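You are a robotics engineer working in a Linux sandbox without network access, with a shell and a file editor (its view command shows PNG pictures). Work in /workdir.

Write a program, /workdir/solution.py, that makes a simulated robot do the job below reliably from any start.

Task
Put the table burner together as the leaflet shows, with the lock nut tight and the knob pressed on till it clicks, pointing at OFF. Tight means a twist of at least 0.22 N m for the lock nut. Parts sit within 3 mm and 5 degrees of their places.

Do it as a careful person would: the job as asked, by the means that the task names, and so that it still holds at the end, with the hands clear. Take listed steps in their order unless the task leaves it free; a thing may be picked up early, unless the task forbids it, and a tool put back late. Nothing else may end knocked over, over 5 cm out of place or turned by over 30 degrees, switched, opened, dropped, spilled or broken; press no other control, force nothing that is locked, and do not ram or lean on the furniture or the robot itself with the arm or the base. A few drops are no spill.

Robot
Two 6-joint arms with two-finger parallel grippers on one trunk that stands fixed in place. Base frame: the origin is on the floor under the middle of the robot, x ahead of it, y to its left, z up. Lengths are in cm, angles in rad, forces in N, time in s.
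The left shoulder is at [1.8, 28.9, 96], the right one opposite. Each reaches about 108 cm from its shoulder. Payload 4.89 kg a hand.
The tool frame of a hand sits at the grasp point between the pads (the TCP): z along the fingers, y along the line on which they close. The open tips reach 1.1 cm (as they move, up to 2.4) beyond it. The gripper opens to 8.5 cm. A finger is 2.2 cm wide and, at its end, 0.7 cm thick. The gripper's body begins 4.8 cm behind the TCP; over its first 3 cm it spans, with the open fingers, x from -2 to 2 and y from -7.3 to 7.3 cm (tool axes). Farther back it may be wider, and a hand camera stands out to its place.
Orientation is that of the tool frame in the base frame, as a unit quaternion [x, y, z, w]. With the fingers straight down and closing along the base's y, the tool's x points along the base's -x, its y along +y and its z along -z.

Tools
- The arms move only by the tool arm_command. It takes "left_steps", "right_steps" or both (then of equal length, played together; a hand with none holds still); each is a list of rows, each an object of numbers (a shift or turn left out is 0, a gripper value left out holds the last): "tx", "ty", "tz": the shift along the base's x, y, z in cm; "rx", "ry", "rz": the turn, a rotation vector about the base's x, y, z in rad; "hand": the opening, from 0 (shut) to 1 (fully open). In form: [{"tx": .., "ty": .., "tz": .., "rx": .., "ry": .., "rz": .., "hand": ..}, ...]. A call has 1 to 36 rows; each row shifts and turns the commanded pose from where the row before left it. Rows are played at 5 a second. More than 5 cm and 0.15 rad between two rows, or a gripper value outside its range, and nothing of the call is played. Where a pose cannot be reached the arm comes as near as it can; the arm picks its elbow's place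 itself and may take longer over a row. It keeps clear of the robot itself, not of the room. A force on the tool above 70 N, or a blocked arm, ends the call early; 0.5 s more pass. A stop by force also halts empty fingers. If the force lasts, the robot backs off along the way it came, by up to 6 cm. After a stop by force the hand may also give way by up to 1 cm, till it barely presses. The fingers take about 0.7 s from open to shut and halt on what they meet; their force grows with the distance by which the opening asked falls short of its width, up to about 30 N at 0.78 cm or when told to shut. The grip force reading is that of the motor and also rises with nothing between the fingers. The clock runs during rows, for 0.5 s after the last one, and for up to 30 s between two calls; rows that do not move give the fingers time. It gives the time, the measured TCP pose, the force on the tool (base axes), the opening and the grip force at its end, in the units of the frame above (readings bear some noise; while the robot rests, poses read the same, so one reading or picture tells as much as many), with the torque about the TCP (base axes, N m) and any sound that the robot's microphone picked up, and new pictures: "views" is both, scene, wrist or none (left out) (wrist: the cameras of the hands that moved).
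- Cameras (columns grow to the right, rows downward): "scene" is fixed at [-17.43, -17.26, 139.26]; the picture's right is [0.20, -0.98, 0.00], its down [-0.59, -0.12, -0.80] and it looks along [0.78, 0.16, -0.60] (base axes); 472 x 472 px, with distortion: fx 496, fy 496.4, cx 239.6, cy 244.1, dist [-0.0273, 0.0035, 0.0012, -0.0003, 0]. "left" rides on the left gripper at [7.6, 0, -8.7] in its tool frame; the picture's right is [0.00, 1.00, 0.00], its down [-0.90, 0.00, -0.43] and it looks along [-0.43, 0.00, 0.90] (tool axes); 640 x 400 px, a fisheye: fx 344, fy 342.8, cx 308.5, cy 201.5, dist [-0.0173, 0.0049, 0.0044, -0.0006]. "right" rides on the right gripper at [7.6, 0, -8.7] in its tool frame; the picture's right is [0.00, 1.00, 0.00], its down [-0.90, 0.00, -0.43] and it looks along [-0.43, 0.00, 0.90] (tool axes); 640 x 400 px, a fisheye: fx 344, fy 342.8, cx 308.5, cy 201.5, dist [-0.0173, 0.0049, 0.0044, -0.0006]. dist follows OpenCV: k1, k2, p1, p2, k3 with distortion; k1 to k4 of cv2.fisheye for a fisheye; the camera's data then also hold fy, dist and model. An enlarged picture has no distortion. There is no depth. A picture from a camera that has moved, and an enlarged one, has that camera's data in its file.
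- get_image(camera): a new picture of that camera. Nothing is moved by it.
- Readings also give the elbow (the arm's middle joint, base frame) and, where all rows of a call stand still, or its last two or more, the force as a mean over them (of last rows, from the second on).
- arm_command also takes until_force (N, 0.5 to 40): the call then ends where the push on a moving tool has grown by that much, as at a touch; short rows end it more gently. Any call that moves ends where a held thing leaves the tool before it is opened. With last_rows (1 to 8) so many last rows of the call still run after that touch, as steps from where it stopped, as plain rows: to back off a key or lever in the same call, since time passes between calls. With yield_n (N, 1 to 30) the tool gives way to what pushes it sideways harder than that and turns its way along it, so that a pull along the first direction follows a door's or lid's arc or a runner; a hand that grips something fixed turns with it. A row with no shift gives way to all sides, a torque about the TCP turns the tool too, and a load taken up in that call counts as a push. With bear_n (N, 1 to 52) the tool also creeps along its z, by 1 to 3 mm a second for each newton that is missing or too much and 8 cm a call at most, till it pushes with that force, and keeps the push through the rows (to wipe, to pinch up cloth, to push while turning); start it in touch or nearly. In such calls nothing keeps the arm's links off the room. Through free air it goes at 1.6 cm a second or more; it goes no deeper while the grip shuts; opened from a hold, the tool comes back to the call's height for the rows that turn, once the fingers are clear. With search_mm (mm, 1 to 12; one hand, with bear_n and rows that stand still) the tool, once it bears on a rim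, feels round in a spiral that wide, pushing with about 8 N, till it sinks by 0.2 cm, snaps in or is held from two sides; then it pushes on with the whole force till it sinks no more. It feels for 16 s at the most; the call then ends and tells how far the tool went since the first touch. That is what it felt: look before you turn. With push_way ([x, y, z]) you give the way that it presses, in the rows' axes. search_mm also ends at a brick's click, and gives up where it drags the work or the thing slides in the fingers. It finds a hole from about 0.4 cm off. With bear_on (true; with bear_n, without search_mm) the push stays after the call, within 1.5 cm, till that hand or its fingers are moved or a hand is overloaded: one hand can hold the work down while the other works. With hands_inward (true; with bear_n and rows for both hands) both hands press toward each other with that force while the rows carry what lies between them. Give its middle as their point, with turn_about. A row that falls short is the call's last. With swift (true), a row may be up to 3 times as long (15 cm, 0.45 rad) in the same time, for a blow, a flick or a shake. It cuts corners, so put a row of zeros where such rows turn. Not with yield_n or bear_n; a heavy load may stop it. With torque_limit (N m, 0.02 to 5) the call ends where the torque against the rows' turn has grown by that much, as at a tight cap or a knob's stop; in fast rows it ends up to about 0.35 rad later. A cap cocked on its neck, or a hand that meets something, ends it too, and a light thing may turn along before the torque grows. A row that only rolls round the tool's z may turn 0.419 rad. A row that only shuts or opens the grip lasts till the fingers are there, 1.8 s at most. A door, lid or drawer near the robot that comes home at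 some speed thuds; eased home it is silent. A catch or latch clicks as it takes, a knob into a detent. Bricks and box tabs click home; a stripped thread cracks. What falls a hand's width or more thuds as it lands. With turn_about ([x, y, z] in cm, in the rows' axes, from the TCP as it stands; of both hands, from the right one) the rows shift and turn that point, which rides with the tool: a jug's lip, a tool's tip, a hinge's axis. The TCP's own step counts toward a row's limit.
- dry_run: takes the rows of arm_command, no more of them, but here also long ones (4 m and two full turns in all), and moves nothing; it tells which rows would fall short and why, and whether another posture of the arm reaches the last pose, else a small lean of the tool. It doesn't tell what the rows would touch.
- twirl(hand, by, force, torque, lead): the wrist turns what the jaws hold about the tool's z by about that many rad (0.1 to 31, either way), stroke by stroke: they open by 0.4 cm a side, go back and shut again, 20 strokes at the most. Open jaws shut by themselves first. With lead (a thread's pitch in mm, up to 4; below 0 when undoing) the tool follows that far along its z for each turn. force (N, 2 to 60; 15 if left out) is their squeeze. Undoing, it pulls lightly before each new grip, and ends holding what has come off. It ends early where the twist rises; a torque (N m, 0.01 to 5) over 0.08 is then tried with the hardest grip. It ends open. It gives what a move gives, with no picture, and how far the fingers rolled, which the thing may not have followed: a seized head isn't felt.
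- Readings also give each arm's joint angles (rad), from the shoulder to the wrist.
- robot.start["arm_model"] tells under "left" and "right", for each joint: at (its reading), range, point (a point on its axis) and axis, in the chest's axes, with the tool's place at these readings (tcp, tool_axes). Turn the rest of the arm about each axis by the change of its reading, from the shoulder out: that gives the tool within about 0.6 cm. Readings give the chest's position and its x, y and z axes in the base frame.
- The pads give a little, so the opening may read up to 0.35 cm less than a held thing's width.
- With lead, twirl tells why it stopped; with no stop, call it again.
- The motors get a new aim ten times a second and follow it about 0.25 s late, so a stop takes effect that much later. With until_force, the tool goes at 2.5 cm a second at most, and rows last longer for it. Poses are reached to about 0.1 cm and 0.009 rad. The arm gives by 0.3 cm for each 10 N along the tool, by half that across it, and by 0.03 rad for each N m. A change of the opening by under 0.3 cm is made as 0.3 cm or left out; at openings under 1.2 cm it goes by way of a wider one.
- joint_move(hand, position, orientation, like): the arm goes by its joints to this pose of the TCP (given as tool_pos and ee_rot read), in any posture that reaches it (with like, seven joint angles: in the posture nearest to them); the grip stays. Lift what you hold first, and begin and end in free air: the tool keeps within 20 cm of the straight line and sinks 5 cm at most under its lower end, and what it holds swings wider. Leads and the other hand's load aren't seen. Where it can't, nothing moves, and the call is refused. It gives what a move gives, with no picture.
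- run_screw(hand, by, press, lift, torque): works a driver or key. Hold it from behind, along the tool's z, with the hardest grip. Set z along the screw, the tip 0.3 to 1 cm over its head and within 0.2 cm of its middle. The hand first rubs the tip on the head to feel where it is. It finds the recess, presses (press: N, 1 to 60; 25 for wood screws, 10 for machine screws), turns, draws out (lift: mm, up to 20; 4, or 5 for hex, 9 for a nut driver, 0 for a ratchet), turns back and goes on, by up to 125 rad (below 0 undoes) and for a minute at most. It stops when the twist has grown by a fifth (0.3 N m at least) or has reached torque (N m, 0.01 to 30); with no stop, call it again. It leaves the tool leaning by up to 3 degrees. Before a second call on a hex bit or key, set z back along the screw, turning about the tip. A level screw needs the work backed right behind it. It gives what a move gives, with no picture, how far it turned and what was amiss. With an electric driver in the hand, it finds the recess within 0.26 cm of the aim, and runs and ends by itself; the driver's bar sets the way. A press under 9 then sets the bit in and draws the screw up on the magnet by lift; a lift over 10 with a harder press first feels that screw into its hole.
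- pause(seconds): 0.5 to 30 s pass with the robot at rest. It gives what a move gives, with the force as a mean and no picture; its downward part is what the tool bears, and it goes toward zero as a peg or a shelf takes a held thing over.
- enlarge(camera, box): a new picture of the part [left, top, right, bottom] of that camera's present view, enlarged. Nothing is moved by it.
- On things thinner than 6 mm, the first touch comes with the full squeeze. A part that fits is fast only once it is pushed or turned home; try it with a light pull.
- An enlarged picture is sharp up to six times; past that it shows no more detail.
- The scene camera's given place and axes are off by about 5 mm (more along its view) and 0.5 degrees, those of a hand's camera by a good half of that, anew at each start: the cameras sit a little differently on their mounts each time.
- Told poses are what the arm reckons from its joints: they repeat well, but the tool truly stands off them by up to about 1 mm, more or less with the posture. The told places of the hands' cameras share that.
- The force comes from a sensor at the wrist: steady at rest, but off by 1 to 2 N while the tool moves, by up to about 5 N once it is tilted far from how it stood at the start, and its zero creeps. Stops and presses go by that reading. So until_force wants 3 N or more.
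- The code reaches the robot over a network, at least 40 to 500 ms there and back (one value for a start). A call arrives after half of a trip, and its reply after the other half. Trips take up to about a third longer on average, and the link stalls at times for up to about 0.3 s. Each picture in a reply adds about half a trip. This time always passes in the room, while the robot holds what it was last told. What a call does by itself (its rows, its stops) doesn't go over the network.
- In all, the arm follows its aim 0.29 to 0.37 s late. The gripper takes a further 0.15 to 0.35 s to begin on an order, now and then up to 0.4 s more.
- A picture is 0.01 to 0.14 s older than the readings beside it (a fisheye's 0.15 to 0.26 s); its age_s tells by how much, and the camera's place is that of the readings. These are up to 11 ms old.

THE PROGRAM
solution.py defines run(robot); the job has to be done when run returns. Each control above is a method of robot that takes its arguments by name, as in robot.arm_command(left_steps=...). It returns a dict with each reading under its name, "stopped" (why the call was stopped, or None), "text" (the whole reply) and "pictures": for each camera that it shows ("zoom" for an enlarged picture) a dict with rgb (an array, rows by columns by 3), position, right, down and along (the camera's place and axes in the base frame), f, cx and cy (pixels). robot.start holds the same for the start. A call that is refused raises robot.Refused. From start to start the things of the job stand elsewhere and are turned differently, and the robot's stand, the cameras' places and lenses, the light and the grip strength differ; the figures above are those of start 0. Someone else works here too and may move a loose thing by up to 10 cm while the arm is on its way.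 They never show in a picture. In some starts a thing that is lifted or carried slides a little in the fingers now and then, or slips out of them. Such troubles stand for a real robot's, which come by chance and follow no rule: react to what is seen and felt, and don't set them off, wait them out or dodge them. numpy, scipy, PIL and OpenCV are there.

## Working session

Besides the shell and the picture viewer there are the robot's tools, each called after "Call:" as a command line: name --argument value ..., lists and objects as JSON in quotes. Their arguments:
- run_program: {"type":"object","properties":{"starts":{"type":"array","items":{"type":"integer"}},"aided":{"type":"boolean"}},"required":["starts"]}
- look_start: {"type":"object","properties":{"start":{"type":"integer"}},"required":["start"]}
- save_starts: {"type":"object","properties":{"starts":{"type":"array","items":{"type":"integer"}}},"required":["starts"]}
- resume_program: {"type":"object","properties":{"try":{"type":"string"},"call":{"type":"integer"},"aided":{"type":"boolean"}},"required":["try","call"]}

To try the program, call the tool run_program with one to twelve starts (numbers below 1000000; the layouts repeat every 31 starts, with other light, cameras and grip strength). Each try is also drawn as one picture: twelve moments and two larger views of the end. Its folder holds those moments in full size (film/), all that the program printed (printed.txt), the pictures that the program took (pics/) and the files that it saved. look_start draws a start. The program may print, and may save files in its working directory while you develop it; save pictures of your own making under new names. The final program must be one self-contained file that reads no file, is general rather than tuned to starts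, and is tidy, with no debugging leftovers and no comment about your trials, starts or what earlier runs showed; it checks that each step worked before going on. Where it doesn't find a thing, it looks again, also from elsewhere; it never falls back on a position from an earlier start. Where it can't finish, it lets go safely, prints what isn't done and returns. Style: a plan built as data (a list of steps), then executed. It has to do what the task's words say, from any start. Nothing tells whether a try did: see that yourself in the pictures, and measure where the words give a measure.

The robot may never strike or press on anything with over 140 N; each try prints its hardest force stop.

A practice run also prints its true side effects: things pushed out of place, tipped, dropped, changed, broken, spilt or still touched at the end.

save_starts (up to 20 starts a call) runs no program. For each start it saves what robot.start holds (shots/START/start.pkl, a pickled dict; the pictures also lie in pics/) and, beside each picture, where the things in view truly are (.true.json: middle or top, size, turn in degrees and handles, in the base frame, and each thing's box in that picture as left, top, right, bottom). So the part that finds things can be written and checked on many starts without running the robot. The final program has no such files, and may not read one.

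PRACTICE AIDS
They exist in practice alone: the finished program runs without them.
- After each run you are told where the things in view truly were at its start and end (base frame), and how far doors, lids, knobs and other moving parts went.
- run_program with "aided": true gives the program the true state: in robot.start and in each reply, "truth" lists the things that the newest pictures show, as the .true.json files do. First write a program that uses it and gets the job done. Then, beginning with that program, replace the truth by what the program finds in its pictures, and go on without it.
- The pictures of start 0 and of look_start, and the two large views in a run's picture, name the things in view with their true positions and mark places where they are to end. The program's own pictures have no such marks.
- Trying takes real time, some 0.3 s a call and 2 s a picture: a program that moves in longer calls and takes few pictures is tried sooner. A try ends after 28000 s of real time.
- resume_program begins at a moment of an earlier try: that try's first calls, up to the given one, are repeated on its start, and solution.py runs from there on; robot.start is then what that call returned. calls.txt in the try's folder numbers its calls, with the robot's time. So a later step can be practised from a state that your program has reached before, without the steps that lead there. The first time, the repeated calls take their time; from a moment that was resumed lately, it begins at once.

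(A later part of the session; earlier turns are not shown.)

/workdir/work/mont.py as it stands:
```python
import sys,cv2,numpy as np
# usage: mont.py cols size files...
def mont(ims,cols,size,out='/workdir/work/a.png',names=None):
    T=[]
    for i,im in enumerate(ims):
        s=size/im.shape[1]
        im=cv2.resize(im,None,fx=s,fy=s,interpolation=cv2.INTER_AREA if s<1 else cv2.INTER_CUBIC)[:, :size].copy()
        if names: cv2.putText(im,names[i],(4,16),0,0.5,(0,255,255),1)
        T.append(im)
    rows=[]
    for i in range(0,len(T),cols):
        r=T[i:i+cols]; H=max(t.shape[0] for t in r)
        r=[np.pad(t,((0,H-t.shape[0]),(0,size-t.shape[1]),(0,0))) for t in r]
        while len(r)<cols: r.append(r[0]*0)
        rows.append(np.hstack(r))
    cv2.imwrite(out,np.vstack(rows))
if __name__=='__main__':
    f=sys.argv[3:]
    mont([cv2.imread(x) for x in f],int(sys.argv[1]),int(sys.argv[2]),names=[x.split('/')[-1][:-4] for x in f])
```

```bash
cd /workdir && cat work/debug.py work/lib.py; ls runs runs/010_start1 | head -80
```

```text
# ======================= development layer =======================
import pickle as _pk, time as _time, traceback as _tb, os as _os
np.set_printoptions(precision=2, suppress=True, linewidth=200)
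_LOG = open("log.txt", "a"); _S = dict(n=0, t=0.0, pic=0, truth={}, recs=[])
_os.makedirs("dbg", exist_ok=True)
def note(*a):
    _LOG.write("[%d %.0fs] " % (_S["n"], _S["t"]) + " ".join(("%.2f" % x) if isinstance(x, float) else str(x) for x in a) + "\n"); _LOG.flush()
def _brief(text):
    return " | ".join(l for l in text.split("\n") if not l.startswith(("left", "right_", "right joints", "chest", "time_s")))[:600]
def _name(shape):
    return next((k for k, v in SHAPES.items() if v is shape), "?")
class _Robot:
    def __init__(s, r): s.r = r; s.start = r.start; s.Refused = r.Refused
    def __getattr__(s, name):
        f = getattr(s.r, name)
        def call(**k):
            _S["n"] += 1
            r = f(**k); _S["t"] = r.get("time_s", _S["t"]) or _S["t"]
            for t in r.get("truth") or []: _S["truth"][t["name"] + (str(round(t["centre"][1])) if t["name"] == "pan support" else "")] = t
            _S["last_truth"] = r.get("truth")
            if name in ("get_image", "enlarge"): return r
            rows = k.get("right_steps", []); o = {a: b for a, b in k.items() if "steps" not in a}
            hand = [round(x["hand"] * 8.53, 2) for x in rows if "hand" in x]
            note("   ", name, len(rows), o or "", hand or "", r.get("right_tool_pos"), "F", r.get("right_ft_force"), "M", r.get("right_wrist_torque"), "w", r.get("right_width"), r.get("right_gripper_force"), _brief(r["text"]))
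            return r
        return call
def _pack(t): return (_name(t.shape), t.pose, t.match)
def _draw(view, things, others, label):
    im = (255 * (view.image[..., ::-1] / 255) ** .7).astype(np.uint8).copy()
    for t, c in things:
        for u in view.project(apply(t.pose, visible_edges(view, t, others)[:, :3])):
            cv2.circle(im, tuple(map(int, np.round(u))), 1, c, -1)
    cv2.imwrite("dbg/%03d_%s.jpg" % (_S["n"], label.replace(" ", "_")), im, [cv2.IMWRITE_JPEG_QUALITY, 88])
_vinit = View.__init__
def _vi(self, picture, mount, hand):
    _vinit(self, picture, mount, hand); self.n = _S["n"]
    _pk.dump(dict(picture={k: v for k, v in picture.items() if k != "rgb"}, png=cv2.imencode(".jpg", picture["rgb"], [cv2.IMWRITE_JPEG_QUALITY, 97])[1], mount=mount, width=hand.shape.half * 2, tool=hand.pose, truth=_S.get("last_truth")), open("dbg/view%03d.pkl" % self.n, "wb"))
View.__init__ = _vi
_track = track
def track(view, thing, spread, others=(), frame=None):
    t0 = _time.process_time(); r = _track(view, thing, spread, others, frame); n = _name(thing.shape)
    tr = [t for t in (_S.get("last_truth") or []) if t["name"].endswith(n)]
    tr = min(tr, key=lambda t: np.linalg.norm(t["centre"] - r.middle())) if tr else None
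    note("track", n, "at", place(r.pose), "lean %.1f head %.1f" % (lean(r.pose), heading(r.pose)), "change", untwist(inverse(thing.pose) @ r.pose), "match", r.match, "colour", colour_share(view, r, others), "%.1fs" % (_time.process_time() - t0),
         ("TRUE", tr["centre"], tr["foot_top_z"], tr["yaw"], tr["tilt"]) if tr else "")
    _draw(view, [(r, (0, 255, 0))], others, n)
    _S["recs"].append((view.n, _pack(thing), np.array(spread), [_pack(o) for o in others], _pack(r), frame)); _pk.dump(_S["recs"], open("dbg/tracks.pkl", "wb"))
    return r
_search = search
def search(view, shape, *a, **k):
    r = _search(view, shape, *a, **k); note("search", _name(shape), [(place(t.pose).round(1).tolist(), round(t.match, 2)) for t in r]); return r
_cal = calibrate
def calibrate(views, body):
    b, m = _cal(views, body); note("calibrate", untwist(b.pose), b.match, untwist(m)); return b, m
_tinit = Trouble.__init__
def _ti(self, *a):
    _tinit(self, *a); note("TROUBLE", *a)
Trouble.__init__ = _ti
_carry = Job.carry_out
def _co(self, step):
    i = PLAN.index(step); note("==== STEP", i, step.part)
    _pk.dump(dict(i=i, call=_S["n"], body=_pack(self.body), mount=self.arm.mount, eye=self.arm.eye, lens=self.arm.lens.__dict__, loose={k: _pack(v) for k, v in self.loose.items()}, supports=[_pack(v) for v in self.supports]), open("dbg/state%02d.pkl" % i, "wb"))
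    return _carry(self, step)
Job.carry_out = _co
_RESUME = None
def _resume(robot):
    import base64; st = _pk.loads(base64.b64decode(_RESUME)); un = lambda p: Thing(SHAPES[p[0]], p[1], p[2])
    def ainit(self, robot):
        self.robot, self.reading, self.mount, self.eye = robot, robot.arm_command(right_steps=still(1)), st["mount"], st["eye"]
        self.lens = Lens.__new__(Lens); self.lens.__dict__.update(st["lens"])
    Arm.__init__ = ainit; _S["n"] = st["call"]
    def prep(self):
        self.body = un(st["body"]); self.loose = {k: un(v) for k, v in st["loose"].items()}; self.supports = [un(v) for v in st["supports"]]; self.done = list(PLAN[:st["i"]])
    Job.prepare = prep
_run = run
def run(robot):
    if _RESUME: _resume(robot)
    try:
        _run(_Robot(robot)); note("END")
    except Exception:
        note(_tb.format_exc()); print(_tb.format_exc()[-600:])
import pickle,json,glob,time
src=''.join(open(f).read() for f in sorted(glob.glob('/workdir/src/[ab]_*.py')))
exec(compile(src,'/workdir/work/_ab.py','exec')); open('/workdir/work/_ab.py','w').write(src)
from mont import mont
np.set_printoptions(precision=2,suppress=True,linewidth=170)
def toolpose(p,q):
    T=np.eye(4); T[:3,:3]=Rotation.from_quat(q).as_matrix(); T[:3,3]=p; return T
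def overlay(view,things,others=(),im=None,k=1):
    if im is None: im=cv2.resize((255*(view.image[...,::-1]/255)**.75).astype(np.uint8),None,fx=k,fy=k,interpolation=cv2.INTER_CUBIC)
    for t in things:
        for u in view.project(apply(t.pose,visible_edges(view,t,others)[:,:3])):
            u=np.round((u+.5)*k-.5).astype(int); cv2.circle(im,tuple(map(int,u)),1,(0,255,0),-1)
    return im
def truth(s):
    T={}
    for c in ['scene','left','right']:
        for x in json.load(open(f'/workdir/shots/{s}/pics/000_{c}.true.json'))['things']:
            if x['name']=='pan support': T.setdefault('sup',{})[round(x['centre'][1])]=x
            else: T[x['name']]=x
    return T
def loadview(run,n):
    d=pickle.load(open(f'/workdir/runs/{run}/dbg/view{n:03d}.pkl','rb')); p=dict(d['picture']); p['rgb']=cv2.imdecode(d['png'],1)
    v=View(p,d['mount'],Thing(Gripper(d['width']),d['tool'])); v.truth=d['truth']; v.rgb=p['rgb']; return v
runs:
003_start7
004_start30
005_start22
006_start22
006_start5
007_start22
008_start22
009_start0
009_start22
009_start3
010_start0
010_start1
010_start2
010_start22
010_start3
010_start4

runs/010_start1:
calls.txt
dbg
film
film.png
log.txt
pics
printed.txt
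solution.py
```

Call:
resume_program --try "010_start1" --call 120 --aided true

```text
start 1: the program ran to its end; ended at 628 s after 126 calls; force stops 0; side effects: none; picture: runs/011_start1/film.png
truly, at the start (base frame, cm): burner body middle [56.5, -5.4, 78.8], turned 2.0 degrees; pan support middle [89.8, -19.9, 78.1], turned 174.0 degrees; pan support middle [90.2, -15.5, 78.1], turned 174.0 degrees; pan support middle [90.6, -11.1, 78.1], turned 174.0 degrees; pan support middle [91.1, -6.7, 78.1], turned 174.0 degrees; drip dish middle [31.6, 2.2, 74.7], turned 4.0 degrees; burner base middle [29.1, -18.9, 75.0], turned -11.0 degrees; small flame crown middle [74.5, -18.7, 75.0], turned -16.0 degrees; small enamel disc middle [80.9, -19.5, 74.7], turned 5.0 degrees; large flame crown middle [79.6, 6.0, 75.0], turned -1.0 degrees; enamel ring middle [76.8, -8.0, 74.7], turned -2.0 degrees; lock nut middle [41.2, -12.7, 74.6], turned 8.0 degrees; gas knob middle [40.3, -21.3, 75.1], turned -9.0 degrees; leaflet middle [49.9, 24.6, 87.3], turned 0.0 degrees; drying block middle [89.1, -13.2, 75.2], turned -6.0 degrees
truly, at the end (base frame, cm): burner body middle [56.5, -5.4, 78.8], turned 2.0 degrees; pan support middle [62.3, -9.6, 83.6], turned -43.0 degrees; pan support middle [62.0, 1.6, 83.6], turned 47.0 degrees; pan support middle [51.0, -10.0, 83.6], turned -133.0 degrees; pan support middle [50.7, 1.3, 83.6], turned 137.0 degrees; drip dish middle [56.6, -4.1, 80.7], turned 5.0 degrees; burner base middle [56.5, -4.2, 81.8], turned -13.0 degrees; small flame crown middle [56.5, -4.1, 83.5], turned -16.0 degrees; small enamel disc middle [56.5, -4.1, 84.6], turned 6.0 degrees; large flame crown middle [56.5, -4.2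, 83.1], turned 0.0 degrees; enamel ring middle [56.5, -4.2, 84.3], turned -2.0 degrees; lock nut middle [56.5, -4.2, 81.9], turned -7.0 degrees; gas knob middle [56.9, -17.0, 81.4], turned 11.0 degrees; leaflet middle [49.9, 24.6, 87.3], turned 0.0 degrees
```

```bash
cd /workdir && cut -c1-330 runs/011_start1/log.txt
```

```text
[121 389s]     arm_command 1   [53.81, -4.12, 97.68] F [0.2, -0.5, -0.8] M [0.07, 0.02, 0.0] w 8.52 0.00 
[121 389s] ==== STEP 5 large flame crown
[122 393s]     arm_command 12  [3.51] [79.65, 1.52, 81.95] F [0.4, -0.3, -0.2] M [0.05, 0.05, 0.01] w 3.48 0.00 
[123 393s] track large flame crown at [79.57  6.05 74.02] lean 0.0 head 0.0 change [-0.08 -0.02  0.02  0.    0.    0.  ] match 0.91 colour 1.00 0.6s ('TRUE', [79.6, 6.0, 75.0], [74.0, 76.1], -1.0, 0)
[124 396s]     arm_command 3   [79.57, 1.59, 79.03] F [0.6, -0.1, 0.0] M [0.01, 0.08, 0.02] w 3.48 0.10 
[125 398s]     arm_command 5 {'until_force': 5.0}  [79.53, 1.54, 77.49] F [0.3, -0.3, -0.1] M [0.05, 0.04, 0.0] w 3.48 0.00 
[126 399s]     arm_command 2  [0.0] [79.52, 1.54, 77.5] F [0.8, -1.4, -0.5] M [0.17, 0.14, 0.0] w 2.12 27.80 
[127 402s]     arm_command 7   [79.51, 1.52, 80.46] F [0.5, -0.4, -4.1] M [-0.1, 0.07, -0.01] w 2.12 27.90 
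[128 402s] track large flame crown at [79.52  6.08 76.98] lean 0.2 head 0.1 change [-0.03  0.04 -0.01  0.03 -0.06  0.09] match 0.92 colour 1.00 0.6s ('TRUE', [79.5, 6.1, 78.0], [76.9, 79.1], -1.0, 0)
[129 407s]     arm_command 17   [56.6, -8.82, 91.88] F [0.4, 0.2, -4.0] M [-0.19, 0.06, 0.01] w 2.12 27.70 
[130 407s] track large flame crown at [56.52 -4.3  87.95] lean 1.7 head 0.3 change [-0.09 -0.05 -0.45 -1.53  0.85  0.17] match 0.91 colour 1.00 0.6s ('TRUE', [56.6, -4.3, 89.0], [87.7, 90.2], 0.0, 2)
[131 410s]     arm_command 6   [56.48, -8.8, 87.15] F [0.4, -0.1, -3.3] M [-0.16, 0.06, 0.01] w 2.12 28.40 
[132 410s] track large flame crown at [56.47 -4.2  83.34] lean 0.1 head 0.6 change [ 0.04 -0.    0.03  0.04  0.14 -0.12] match 0.94 colour 1.00 0.6s ('TRUE', [56.5, -4.2, 84.4], [83.3, 85.4], 0.0, 0)
[133 414s]     arm_command 7 {'until_force': 5.0}  [56.46, -8.82, 85.94] F [-0.1, -0.2, -2.6] M [-0.06, 0.02, 0.03] w 2.12 27.70 stopped in row 7 (right hand): the force on the tool changed by as much as was asked; the commanded pose now lies on the row's line, as far along as the tool got
[133 414s] gap large flame crown [ 0.03 -0.04  0.02  0.04 -0.13 -1.79]
[134 414s] track large flame crown at [56.51 -4.2  82.14] lean 0.2 head 0.1 change [-0.01  0.01 -0.    0.05  0.04  0.02] match 0.94 colour 1.00 0.6s ('TRUE', [56.5, -4.2, 83.2], [82.1, 84.2], 0.0, 0)
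[134 414s] gap seen [ 0.02 -0.03  0.02  0.09 -0.09 -1.76]
[135 416s]     arm_command 2  [2.31] [56.49, -8.84, 85.95] F [0.1, -0.1, -0.1] M [0.01, 0.02, 0.01] w 2.32 0.10 
[136 419s]     arm_command 6   [56.49, -8.84, 89.94] F [-0.3, 0.0, -0.3] M [0.01, -0.04, -0.01] w 2.32 0.10 
[137 420s]     arm_command 4  [8.53] [53.79, -4.17, 96.18] F [0.1, 0.0, -0.5] M [0.01, 0.02, -0.01] w 8.52 0.10 
[138 420s] track large flame crown at [56.53 -4.24 82.13] lean 0.1 head 1.8 change [ 0.04 -0.07  0.    0.01  0.02 -0.  ] match 0.93 colour 1.00 0.7s ('TRUE', [56.5, -4.2, 83.1], [82.1, 84.2], 0.0, 0)
[138 420s] confirm large flame crown [ 0.04 -0.07  0.    0.01  0.02 -0.  ] 0.93
[138 420s] ==== STEP 6 enamel ring
[139 425s]     arm_command 12  [4.28] [76.8, -12.29, 81.69] F [0.3, -0.3, -0.3] M [0.04, 0.03, 0.0] w 4.24 0.00 
[140 425s] track enamel ring at [76.8  -7.98 74.04] lean 0.0 head 0.0 change [-0.02 -0.01 -0.    0.    0.    0.  ] match 0.84 colour 1.00 0.7s ('TRUE', [76.8, -8.0, 74.7], [74.0, 75.5], -2.0, 0)
[141 428s]     arm_command 3   [76.81, -12.2, 78.4] F [0.5, 0.1, 0.2] M [-0.01, 0.08, 0.02] w 4.24 0.00 
[142 430s]     arm_command 4 {'until_force': 5.0}  [76.83, -12.19, 77.21] F [0.2, -0.7, -0.4] M [0.1, 0.03, 0.01] w 4.24 0.10 
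[143 431s]     arm_command 2  [0.0] [76.83, -12.19, 77.22] F [0.0, -0.8, -0.2] M [0.13, 0.0, 0.04] w 2.88 28.20 
[144 434s]     arm_command 7   [76.79, -12.22, 80.17] F [0.1, -0.1, -2.6] M [-0.06, 0.01, 0.0] w 2.88 27.70 
[145 434s] track enamel ring at [76.75 -7.93 77.  ] lean 0.1 head 0.0 change [-0.01  0.09  0.01  0.09 -0.07  0.02] match 0.88 colour 0.83 0.8s ('TRUE', [76.8, -8.0, 77.7], [76.9, 78.4], -2.0, 0)
[146 438s]     arm_command 14   [56.52, -8.51, 93.02] F [0.7, 0.1, -2.4] M [-0.09, 0.1, 0.0] w 2.88 27.90 
[147 438s] track enamel ring at [56.51 -4.23 89.84] lean 0.1 head -0.5 change [-0.01 -0.03 -0.03 -0.12  0.01  0.02] match 0.87 colour 1.00 0.8s ('TRUE', [56.5, -4.3, 90.5], [89.8, 91.3], -3.0, 0)
[148 442s]     arm_command 6   [56.49, -8.59, 87.91] F [0.3, 0.1, -2.3] M [-0.1, 0.04, 0.01] w 2.88 27.30 
[149 442s] track enamel ring at [56.46 -4.33 84.74] lean 0.3 head -0.1 change [-0.    0.    0.04  0.08 -0.09  0.02] match 0.87 colour 1.00 0.8s ('TRUE', [56.5, -4.3, 85.4], [84.6, 86.2], -2.0, 0)
[150 445s]     arm_command 6 {'until_force': 5.0}  [56.5, -8.46, 87.11] F [0.3, -0.3, -2.4] M [-0.04, 0.03, 0.02] w 2.88 27.80 stopped in row 5 (right hand): the force on the tool changed by as much as was asked; the commanded pose now lies on the row's line, as far along as the tool got
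[150 445s] gap enamel ring [-0.01 -0.03  0.31 -0.17 -0.17 -1.87]
[151 445s] track enamel ring at [56.49 -4.19 83.91] lean 0.4 head -0.1 change [ 0.03  0.02 -0.02  0.02 -0.06 -0.06] match 0.88 colour 1.00 0.8s ('TRUE', [56.5, -4.2, 84.6], [83.8, 85.4], -2.0, 0)
[151 445s] gap seen [ 0.01 -0.02  0.29 -0.16 -0.23 -1.94]
[152 448s]     arm_command 2  [3.08] [56.51, -8.48, 87.11] F [0.2, -0.5, -0.1] M [0.07, 0.03, 0.0] w 3.12 0.00 
[153 450s]     arm_command 6   [56.46, -8.5, 91.08] F [0.2, -0.5, -0.6] M [0.07, 0.03, -0.01] w 3.12 0.10 
[154 452s]     arm_command 4  [8.53] [53.82, -4.15, 97.4] F [0.2, 0.0, -1.2] M [0.0, 0.01, -0.01] w 8.52 0.10 
[155 452s] track enamel ring at [56.52 -4.22 83.58] lean 0.1 head 1.8 change [ 0.04 -0.05 -0.04  0.07 -0.01 -0.  ] match 0.84 colour 1.00 0.7s ('TRUE', [56.5, -4.2, 84.3], [83.5, 85.0], -2.0, 0)
[155 452s] confirm enamel ring [ 0.04 -0.05 -0.04  0.07 -0.01 -0.  ] 0.84
[155 452s] ==== STEP 7 gas knob
[156 456s]     arm_command 10  [4.63] [40.3, -21.37, 81.53] F [0.4, 0.1, 0.1] M [-0.02, 0.06, 0.01] w 4.64 0.10 
[157 456s] track gas knob at [ 40.26 -21.24  74.05] lean 0.0 head -11.2 change [-0.04  0.06  0.03  0.    0.    0.  ] match 0.88 colour 0.89 0.7s ('TRUE', [40.3, -21.3, 75.1], [74.0, 76.3], -9.0, 0)
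[158 459s]     arm_command 3   [40.23, -21.15, 79.12] F [0.2, -0.2, 0.0] M [0.03, 0.02, 0.01] w 4.64 0.10 
[159 461s]     arm_command 6 {'until_force': 5.0}  [40.29, -21.3, 77.06] F [0.0, 0.2, -0.3] M [-0.03, 0.01, 0.01] w 4.64 0.10 
[160 463s]     arm_command 2  [0.0] [40.29, -21.3, 77.06] F [0.0, 0.1, -0.1] M [-0.02, 0.0, 0.01] w 3.36 27.60 
[161 465s]     arm_command 7   [40.29, -21.3, 80.13] F [0.4, -0.2, -1.0] M [0.03, 0.05, 0.0] w 3.36 27.70 
[162 465s] track gas knob at [ 40.22 -21.27  77.13] lean 0.1 head -10.9 change [-0.04 -0.04  0.01  0.12  0.01  0.01] match 0.89 colour 0.33 0.6s ('TRUE', [40.3, -21.3, 78.2], [77.1, 79.4], -9.0, 0)
[163 469s]     arm_command 11   [56.99, -16.98, 86.38] F [-0.4, 0.1, -0.2] M [-0.02, -0.06, -0.01] w 3.36 27.90 
[164 469s] track gas knob at [ 56.97 -16.94  83.36] lean 0.3 head 1.6 change [ 0.03  0.03 -0.02  0.03  0.07 -0.01] match 0.89 colour 0.06 0.6s ('TRUE', [57.0, -17.0, 84.5], [83.3, 85.6], 6.0, 0)
[165 472s]     arm_command 3   [56.97, -17.06, 84.93] F [-0.3, 0.3, -0.6] M [-0.04, -0.04, 0.01] w 3.36 28.30 
[166 472s] track gas knob at [ 56.9  -17.05  81.93] lean 0.3 head 1.9 change [-0.05 -0.03  0.02 -0.05  0.02  0.  ] match 0.86 colour 0.06 0.6s ('TRUE', [56.9, -17.1, 83.1], [81.9, 84.2], 4.0, 0)
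[167 475s]     arm_command 8 {'until_force': 5.0}  [56.91, -16.96, 83.37] F [0.6, -0.1, 1.2] M [0.02, 0.09, 0.01] w 3.36 27.50 stopped in row 8 (right hand): the force on the tool changed by as much as was asked; the commanded pose now lies on the row's line, as far along as the tool got
[167 475s] gap gas knob [-0.05  0.04  0.14  0.06 -0.16 -0.37]
[168 475s] track gas knob at [ 56.88 -16.93  80.39] lean 0.3 head 1.4 change [ 0.05  0.01  0.02  0.   -0.08 -0.  ] match 0.85 colour 0.11 0.4s ('TRUE', [56.9, -17.0, 81.5], [80.3, 82.6], 5.0, 0)
[168 475s] gap seen [-0.01  0.05  0.16  0.06 -0.24  0.24]
[169 478s]     arm_command 7 {'until_force': 30}  [57.02, -16.95, 82.54] F [-1.6, 1.1, 18.6] M [0.0, 0.03, -0.05] w 3.28 28.20 heard: snap
[169 478s] gap gas knob [ 0.09  0.07 -0.67  0.28 -0.11 -0.23]
[170 480s]     arm_command 2  [4.23] [57.02, -16.95, 82.53] F [0.5, 0.2, 0.0] M [-0.02, 0.07, 0.01] w 4.28 0.10 
[171 482s]     arm_command 6   [56.94, -17.02, 85.73] F [0.1, 0.1, -1.1] M [-0.02, 0.01, -0.01] w 4.28 0.20 
[172 484s]     arm_command 5  [8.53] [54.1, -17.02, 94.33] F [0.3, 0.0, -0.4] M [0.02, 0.04, -0.01] w 8.52 0.00 
[173 484s] track gas knob at [ 56.91 -16.95  80.24] lean 0.1 head 1.8 change [ 0.02  0.03  0.02  0.07  0.05 -0.  ] match 0.94 colour 1.00 0.6s ('TRUE', [56.9, -17.0, 81.4], [80.2, 82.5], 11.0, 0)
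[173 484s] confirm gas knob [0.02 0.03 0.02 0.07 0.05 6.83] 0.94
[173 484s] ==== STEP 8 pan support
[174 484s]     dry_run 3   None F None M None w None None every row is in reach
[175 490s]     arm_command 13  [2.61] [89.0, -6.52, 86.49] F [0.1, 0.5, -0.6] M [-0.06, -0.04, -0.03] w 2.56 0.00 
[176 490s] track pan support at [88.57 -6.44 74.49] lean 3.1 head -5.7 change [-0.14  0.06 -0.07  0.06  1.14  0.04] match 0.97 colour 1.00 0.5s ('TRUE', [91.1, -6.7, 78.1], [74.3, 82.0], 174.0, 2)
[177 492s]     arm_command 3   [88.94, -6.43, 84.56] F [0.3, 0.1, -0.7] M [-0.01, 0.0, -0.01] w 2.56 0.10 
[178 495s]     arm_command 7 {'until_force': 5.0}  [88.96, -6.56, 81.99] F [0.7, -0.2, -0.4] M [0.03, 0.07, 0.01] w 2.56 0.10 
[179 497s]     arm_command 2  [0.0] [88.98, -6.55, 81.95] F [0.8, 0.8, -0.2] M [-0.04, 0.04, -0.02] w 1.20 27.90 
[180 499s]     arm_command 7   [88.96, -6.56, 84.95] F [0.8, 0.3, -3.4] M [-0.04, 0.02, -0.03] w 1.20 28.20 
[181 499s] track pan support at [88.63 -6.54 77.42] lean 2.1 head -5.7 change [ 0.1  -0.07 -0.07  0.13 -1.05  0.1 ] match 0.87 colour 1.00 0.5s ('TRUE', [91.1, -6.8, 81.1], [77.3, 85.0], 175.0, 3)
[182 505s]     arm_command 21   [48.9, 3.01, 91.36] F [0.9, 0.6, -2.7] M [-0.09, 0.08, -0.03] w 1.20 27.80 
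[183 505s] track pan support at [48.96  2.99 83.72] lean 0.5 head -42.7 change [ 0.08 -0.   -0.1  -0.01  0.28  0.02] match 0.95 colour 1.00 0.5s ('TRUE', [50.6, 1.5, 87.6], [83.9, 91.3], 137.0, 0)
[184 508s]     arm_command 3   [48.77, 3.14, 89.91] F [0.8, 0.3, -2.3] M [-0.02, 0.09, -0.01] w 1.20 27.60 
[185 508s] track pan support at [48.79  3.06 82.07] lean 0.5 head -43.3 change [ 0.01 -0.01 -0.2  -0.05  0.41 -0.01] match 0.90 colour 1.00 0.5s ('TRUE', [50.4, 1.6, 86.2], [82.5, 89.9], 137.0, 0)
[186 510s]     arm_command 9 {'until_force': 5.0}  [48.78, 3.11, 89.22] F [1.1, 0.8, -0.6] M [-0.08, 0.06, -0.05] w 1.20 27.80 stopped in row 5 (right hand): the force on the tool changed by as much as was asked; the commanded pose now lies on the row's line, as far along as the tool got
[186 510s] gap pan support [-0.03 -0.01  1.37 -0.17  0.54 -0.14]
[187 510s] track pan support at [48.86  2.97 81.39] lean 0.2 head -43.3 change [ 0.08  0.    0.01 -0.04 -0.37  0.01] match 0.93 colour 1.00 0.5s ('TRUE', [50.4, 1.5, 85.5], [81.8, 89.2], 137.0, 0)
[187 510s] gap seen [ 0.06 -0.01  1.38 -0.21  0.16 -0.13]
[188 517s]     arm_command 2 {'bear_n': 10, 'search_mm': 3, 'push_way': [0, 0, -1]}  [48.98, 3.01, 87.42] F [0.8, 0.5, 0.0] M [-0.1, 0.08, -0.04] w 1.20 27.70 the right tool went since the first touch: [0.17, -0.1, -1.8] | stopped in row 2 (right hand): it sank and bears again, or is held from two sides; the commanded pose is no
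[188 517s] gap pan support [ 0.39  0.01 -0.42 -0.52 -0.71 -0.01]
[189 519s]     arm_command 2  [2.21] [48.98, 3.01, 87.41] F [0.9, 0.8, -0.8] M [-0.11, 0.09, -0.04] w 2.16 0.10 
[190 521s]     arm_command 6   [48.94, 3.0, 91.44] F [0.9, 0.6, -1.1] M [-0.11, 0.08, -0.06] w 2.16 0.00 
[191 521s] track pan support at [48.81  3.11 80.04] lean 2.7 head -43.1 change [-0.08  0.05  0.03  0.29  2.77  0.12] match 0.80 colour 1.00 0.5s ('TRUE', [50.7, 1.3, 83.6], [79.8, 87.5], 137.0, 3)
[191 521s] confirm pan support [-0.08  0.05  0.03  0.29  2.77  0.12] 0.80
[191 521s] ==== STEP 9 pan support
[192 521s]     dry_run 5   None F None M None w None None every row is in reach
[193 526s]     arm_command 14  [2.61] [88.53, -10.88, 86.42] F [0.5, -0.1, -0.6] M [0.02, 0.02, 0.01] w 2.56 0.10 
[194 526s] track pan support at [ 88.14 -10.83  74.49] lean 2.9 head -5.7 change [-0.12  0.05 -0.08  0.09  0.91  0.04] match 0.97 colour 1.00 0.6s ('TRUE', [90.6, -11.1, 78.1], [74.3, 82.0], 174.0, 3)
[195 528s]     arm_command 3   [88.46, -10.85, 84.64] F [-0.1, 0.3, -0.9] M [-0.05, -0.06, -0.01] w 2.56 0.10 
[196 531s]     arm_command 7 {'until_force': 5.0}  [88.45, -10.88, 81.86] F [0.5, 0.2, -0.8] M [-0.02, 0.02, 0.0] w 2.56 0.00 
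[197 532s]     arm_command 2  [0.0] [88.45, -10.88, 81.86] F [0.4, 0.1, -0.9] M [-0.03, 0.01, -0.01] w 1.20 27.50 
[198 535s]     arm_command 7   [88.46, -10.9, 84.83] F [0.5, 0.3, -2.8] M [-0.05, 0.02, -0.04] w 1.20 28.10 
[199 535s] track pan support at [ 88.2  -10.88  77.53] lean 3.1 head -5.6 change [ 0.05 -0.03  0.08 -0.08  0.2   0.03] match 0.96 colour 1.00 0.5s ('TRUE', [90.7, -11.1, 81.1], [77.3, 85.0], 174.0, 3)
[200 541s]     arm_command 20   [49.08, -11.83, 91.11] F [-0.1, 0.1, -1.6] M [-0.04, -0.01, -0.03] w 1.20 28.20 
[201 541s] track pan support at [ 49.19 -11.69  83.73] lean 0.2 head 46.9 change [ 0.04  0.02 -0.08 -0.09  0.23 -0.03] match 0.96 colour 0.62 0.5s ('TRUE', [50.7, -10.1, 87.5], [83.8, 91.2], -133.0, 1)
[202 543s]     arm_command 3   [49.2, -12.03, 89.68] F [-0.4, 0.0, -1.9] M [-0.01, -0.06, -0.03] w 1.20 28.20 
[203 543s] track pan support at [ 49.33 -11.87  82.3 ] lean 0.3 head 46.8 change [-0.03  0.    0.01  0.14 -0.04  0.02] match 0.94 colour 0.50 0.6s ('TRUE', [50.9, -10.3, 86.1], [82.3, 89.8], -133.0, 1)
[204 547s]     arm_command 10 {'until_force': 5.0}  [49.25, -11.89, 87.34] F [-0.3, 0.1, 0.0] M [0.04, -0.14, -0.03] w 1.20 28.10 stopped in row 10 (right hand): the force on the tool changed by as much as was asked; the commanded pose now lies on the row's line, as far along as the tool got
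[204 547s] gap pan support [ 0.1  -0.   -0.05  0.06 -0.09  0.07]
[205 547s] track pan support at [ 49.37 -11.74  79.96] lean 0.3 head 46.9 change [ 0.    0.01  0.   -0.07  0.39 -0.01] match 0.84 colour 0.75 0.5s ('TRUE', [50.9, -10.1, 83.7], [80.0, 87.5], -133.0, 1)
[205 547s] gap seen [ 0.11  0.01 -0.05 -0.01  0.3   0.06]
[206 549s]     arm_command 2  [2.21] [49.25, -11.89, 87.34] F [-0.7, -0.1, -0.5] M [0.03, -0.13, -0.03] w 2.24 0.00 
[207 552s]     arm_command 6   [49.22, -11.86, 91.35] F [-0.5, -0.1, -1.1] M [0.05, -0.12, -0.05] w 2.24 0.00 
[208 552s] track pan support at [ 49.37 -11.73  79.94] lean 2.9 head 46.9 change [ 0.12  0.02 -0.07  0.1   2.96  0.07] match 0.88 colour 0.64 0.6s ('TRUE', [51.0, -10.0, 83.6], [79.8, 87.5], -133.0, 3)
[208 552s] confirm pan support [ 0.12  0.02 -0.07  0.1   2.96  0.07] 0.88
[208 552s] ==== STEP 10 pan support
[209 552s]     dry_run 7   None F None M None w None None every row is in reach
[210 557s]     arm_command 15  [2.61] [88.06, -15.33, 86.46] F [0.6, 0.7, -0.4] M [-0.09, 0.04, -0.03] w 2.64 0.20 
[211 557s] track pan support at [ 87.74 -15.23  74.5 ] lean 3.1 head -5.7 change [-0.09  0.03 -0.06  0.02  1.06  0.03] match 0.95 colour 1.00 0.6s ('TRUE', [90.2, -15.5, 78.1], [74.3, 82.0], 174.0, 3)
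[212 559s]     arm_command 3   [88.05, -15.2, 84.6] F [0.1, 0.2, -0.9] M [-0.02, -0.04, -0.01] w 2.64 0.10 
[213 562s]     arm_command 7 {'until_force': 5.0}  [88.14, -15.24, 81.89] F [0.7, 0.3, -0.5] M [-0.03, 0.05, 0.0] w 2.64 0.00 
[214 563s]     arm_command 2  [0.0] [88.14, -15.24, 81.91] F [0.8, 0.1, -0.8] M [-0.06, 0.05, -0.01] w 1.20 27.70 
[215 566s]     arm_command 7   [88.11, -15.25, 84.87] F [0.0, 0.0, -3.0] M [0.0, -0.07, 0.0] w 1.20 27.80 
[216 566s] track pan support at [ 87.73 -15.22  77.47] lean 3.3 head -5.7 change [ 0.02  0.02  0.01 -0.04  0.28 -0.01] match 0.92 colour 1.00 0.6s ('TRUE', [90.2, -15.5, 81.1], [77.2, 84.9], 174.0, 3)
[217 572s]     arm_command 20   [63.59, 3.43, 91.37] F [0.8, 0.5, -2.2] M [-0.06, 0.14, 0.02] w 1.20 27.60 
[218 572s] track pan support at [63.58  3.41 83.94] lean 0.3 head -133.2 change [ 0.01  0.02 -0.02  0.15 -0.01 -0.  ] match 0.93 colour 1.00 0.6s ('TRUE', [62.0, 1.8, 87.7], [84.0, 91.4], 47.0, 1)
[219 574s]     arm_command 4   [63.71, 3.55, 89.71] F [0.8, 0.7, -2.1] M [-0.1, 0.14, 0.04] w 1.20 27.50 
[220 574s] track pan support at [63.64  3.51 82.31] lean 0.4 head -133.2 change [ 0.05 -0.03  0.03  0.03  0.04 -0.  ] match 0.90 colour 1.00 0.6s ('TRUE', [62.1, 1.9, 86.0], [82.3, 89.8], 47.0, 1)
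[221 577s]     arm_command 10 {'until_force': 5.0}  [63.72, 3.48, 89.07] F [0.1, 0.2, -1.7] M [-0.12, 0.24, 0.03] w 1.20 27.60 stopped in row 5 (right hand): the force on the tool changed by as much as was asked; the commanded pose now lies on the row's line, as far along as the tool got
[221 577s] gap pan support [ 0.13  0.03  1.64  0.01 -0.37  0.03]
[222 577s] track pan support at [63.7   3.47 81.67] lean 0.4 head -133.1 change [-0.14  0.    0.    0.05  0.64  0.03] match 0.90 colour 1.00 0.5s ('TRUE', [62.1, 1.8, 85.4], [81.7, 89.2], 47.0, 1)
[222 577s] gap seen [-0.01  0.03  1.64  0.07  0.26  0.06]
[223 581s]     arm_command 2 {'bear_n': 10, 'search_mm': 3, 'push_way': [0, 0, -1]}  [63.76, 3.54, 87.44] F [-0.1, 0.5, 0.6] M [-0.11, 0.05, 0.07] w 1.20 27.90 the right tool went since the first touch: [0.01, 0.03, -1.63] | stopped in row 2 (right hand): it sank and bears again, or is held from two sides; the commanded pose is 
[223 581s] gap pan support [ 0.03  0.02  0.01  0.11 -0.54  0.06]
[224 583s]     arm_command 2  [2.21] [63.76, 3.54, 87.44] F [0.3, 0.4, -0.3] M [-0.05, 0.07, 0.04] w 2.24 0.00 
[225 585s]     arm_command 6   [63.75, 3.52, 91.39] F [0.1, 0.8, -1.1] M [-0.13, 0.08, 0.06] w 2.24 0.20 
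[226 585s] track pan support at [63.65  3.47 80.  ] lean 3.0 head -133.1 change [ 0.03 -0.   -0.03  0.08  2.93  0.04] match 0.82 colour 1.00 0.5s ('TRUE', [62.0, 1.6, 83.6], [79.8, 87.5], 47.0, 3)
[226 585s] confirm pan support [ 0.03 -0.   -0.03  0.08  2.93  0.04] 0.82
[226 585s] ==== STEP 11 pan support
[227 585s]     dry_run 16   None F None M None w None None every row is in reach
[228 592s]     arm_command 21  [2.61] [87.65, -19.64, 86.45] F [-0.1, 0.1, -0.6] M [-0.01, -0.05, 0.01] w 2.64 0.00 
[229 592s] track pan support at [ 87.29 -19.6   74.5 ] lean 3.3 head -5.7 change [-0.1   0.03 -0.06 -0.03  1.3   0.02] match 0.95 colour 1.00 0.6s ('TRUE', [89.8, -19.9, 78.1], [74.3, 82.0], 174.0, 3)
[230 594s]     arm_command 3   [87.66, -19.64, 84.66] F [0.6, 0.4, -0.9] M [-0.04, 0.02, -0.01] w 2.64 0.00 
[231 596s]     arm_command 7 {'until_force': 5.0}  [87.65, -19.65, 81.87] F [0.1, 0.4, -0.6] M [-0.06, -0.02, -0.01] w 2.64 0.10 
[232 598s]     arm_command 2  [0.0] [87.65, -19.65, 81.88] F [0.4, 0.4, -0.7] M [-0.04, -0.01, -0.01] w 1.20 27.20 
[233 600s]     arm_command 7   [87.68, -19.67, 84.86] F [0.1, 0.6, -3.0] M [-0.08, -0.05, -0.04] w 1.20 28.10 
[234 600s] track pan support at [ 87.31 -19.62  77.5 ] lean 3.3 head -5.7 change [-0.01  0.    0.02 -0.12 -0.    0.02] match 0.96 colour 1.00 0.4s ('TRUE', [89.8, -19.9, 81.1], [77.2, 84.9], 174.0, 3)
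[235 607s]     arm_command 23   [64.25, -11.4, 91.21] F [-0.5, -0.4, -1.6] M [0.03, -0.06, -0.05] w 1.20 27.60 
[236 607s] track pan support at [ 64.1  -11.28  83.68] lean 0.1 head 136.7 change [ 0.13 -0.   -0.16  0.09 -0.05  0.02] match 0.92 colour 0.62 0.5s ('TRUE', [62.5, -9.8, 87.6], [83.8, 91.3], -43.0, 1)
[237 609s]     arm_command 3   [64.23, -11.45, 89.85] F [-0.4, -0.4, -1.2] M [0.02, -0.06, -0.02] w 1.20 27.40 
[238 609s] track pan support at [ 64.03 -11.3   82.28] lean 0.3 head 136.7 change [ 0.06  0.01 -0.04  0.05 -0.19  0.  ] match 0.93 colour 0.62 0.4s ('TRUE', [62.5, -9.9, 86.2], [82.5, 89.9], -43.0, 1)
[239 612s]     arm_command 10 {'until_force': 5.0}  [64.25, -11.43, 89.12] F [-1.5, 1.2, -0.9] M [0.06, -0.01, -0.02] w 1.20 27.30 stopped in row 5 (right hand): the force on the tool changed by as much as was asked; the commanded pose now lies on the row's line, as far along as the tool got
[239 612s] gap pan support [ 0.14 -0.    1.52  0.   -0.53 -0.16]
[240 612s] track pan support at [ 64.01 -11.24  81.49] lean 0.4 head 136.6 change [ 0.03  0.   -0.06  0.01  0.   -0.01] match 0.89 colour 0.38 0.5s ('TRUE', [62.5, -9.8, 85.5], [81.7, 89.2], -43.0, 1)
[240 612s] gap seen [ 0.17  0.    1.45  0.02 -0.52 -0.16]
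[241 617s]     arm_command 2 {'bear_n': 10, 'search_mm': 3, 'push_way': [0, 0, -1]}  [64.14, -11.35, 87.41] F [-1.2, -0.2, 0.8] M [0.0, -0.08, -0.03] w 1.20 28.20 the right tool went since the first touch: [-0.12, 0.08, -1.73] | stopped in row 2 (right hand): it sank and bears again, or is held from two sides; the commanded pose
[241 617s] gap pan support [ 0.26  0.02 -0.26  0.02 -0.16 -0.27]
[242 618s]     arm_command 2  [2.21] [64.14, -11.35, 87.41] F [-0.6, -0.3, 0.0] M [0.03, -0.06, -0.02] w 2.24 0.00 
[243 621s]     arm_command 6   [64.09, -11.34, 91.36] F [-0.4, -0.2, -0.4] M [0.03, -0.02, -0.03] w 2.24 0.00 
[244 621s] track pan support at [ 64.11 -11.33  79.96] lean 2.1 head 136.9 change [ 0.04  0.   -0.07  0.11  2.    0.1 ] match 0.79 colour 0.93 0.7s ('TRUE', [62.3, -9.6, 83.6], [79.8, 87.5], -43.0, 3)
[244 621s] confirm pan support [ 0.04  0.   -0.07  0.11  2.    0.1 ] 0.79
[245 627s]     arm_command 22   [52.12, -5.94, 104.01] F [0.6, 0.0, -0.8] M [0.0, 0.07, 0.0] w 2.24 0.00 
[246 627s] END
```

View /workdir/runs/011_start1/film.png

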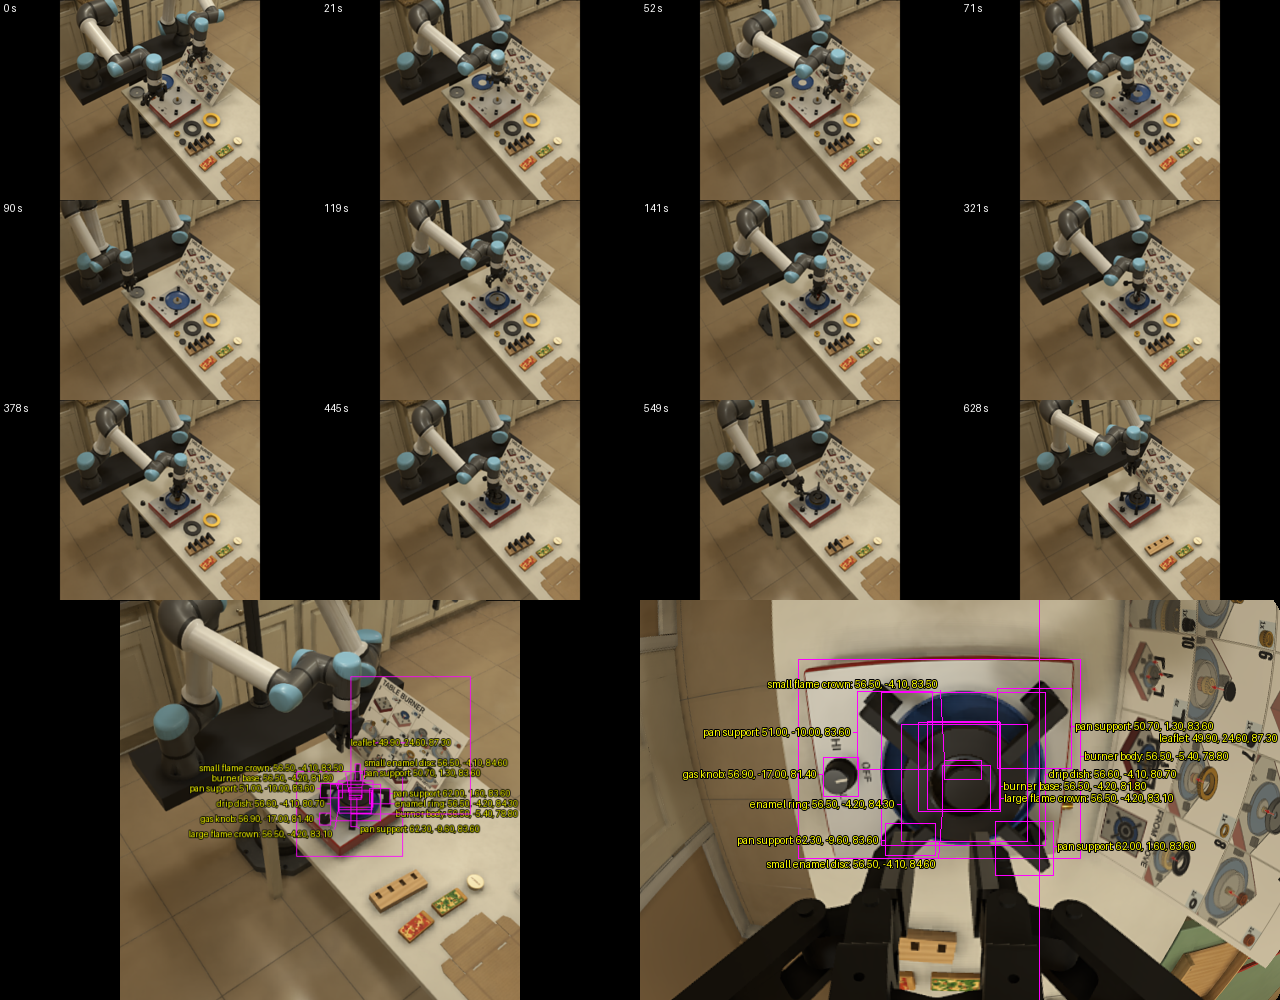

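```bash
cd /workdir && ls runs/011_start1/dbg | grep knob; python3 work/mont.py 3 420 runs/011_start1/dbg/*knob.jpg; tail -5 runs/011_start1/printed.txt; grep -n "snap" -B3 -A3 runs/011_start1/calls.txt | cut -c1-400
```

```text
157_gas_knob.jpg
162_gas_knob.jpg
164_gas_knob.jpg
166_gas_knob.jpg
168_gas_knob.jpg
173_gas_knob.jpg
```

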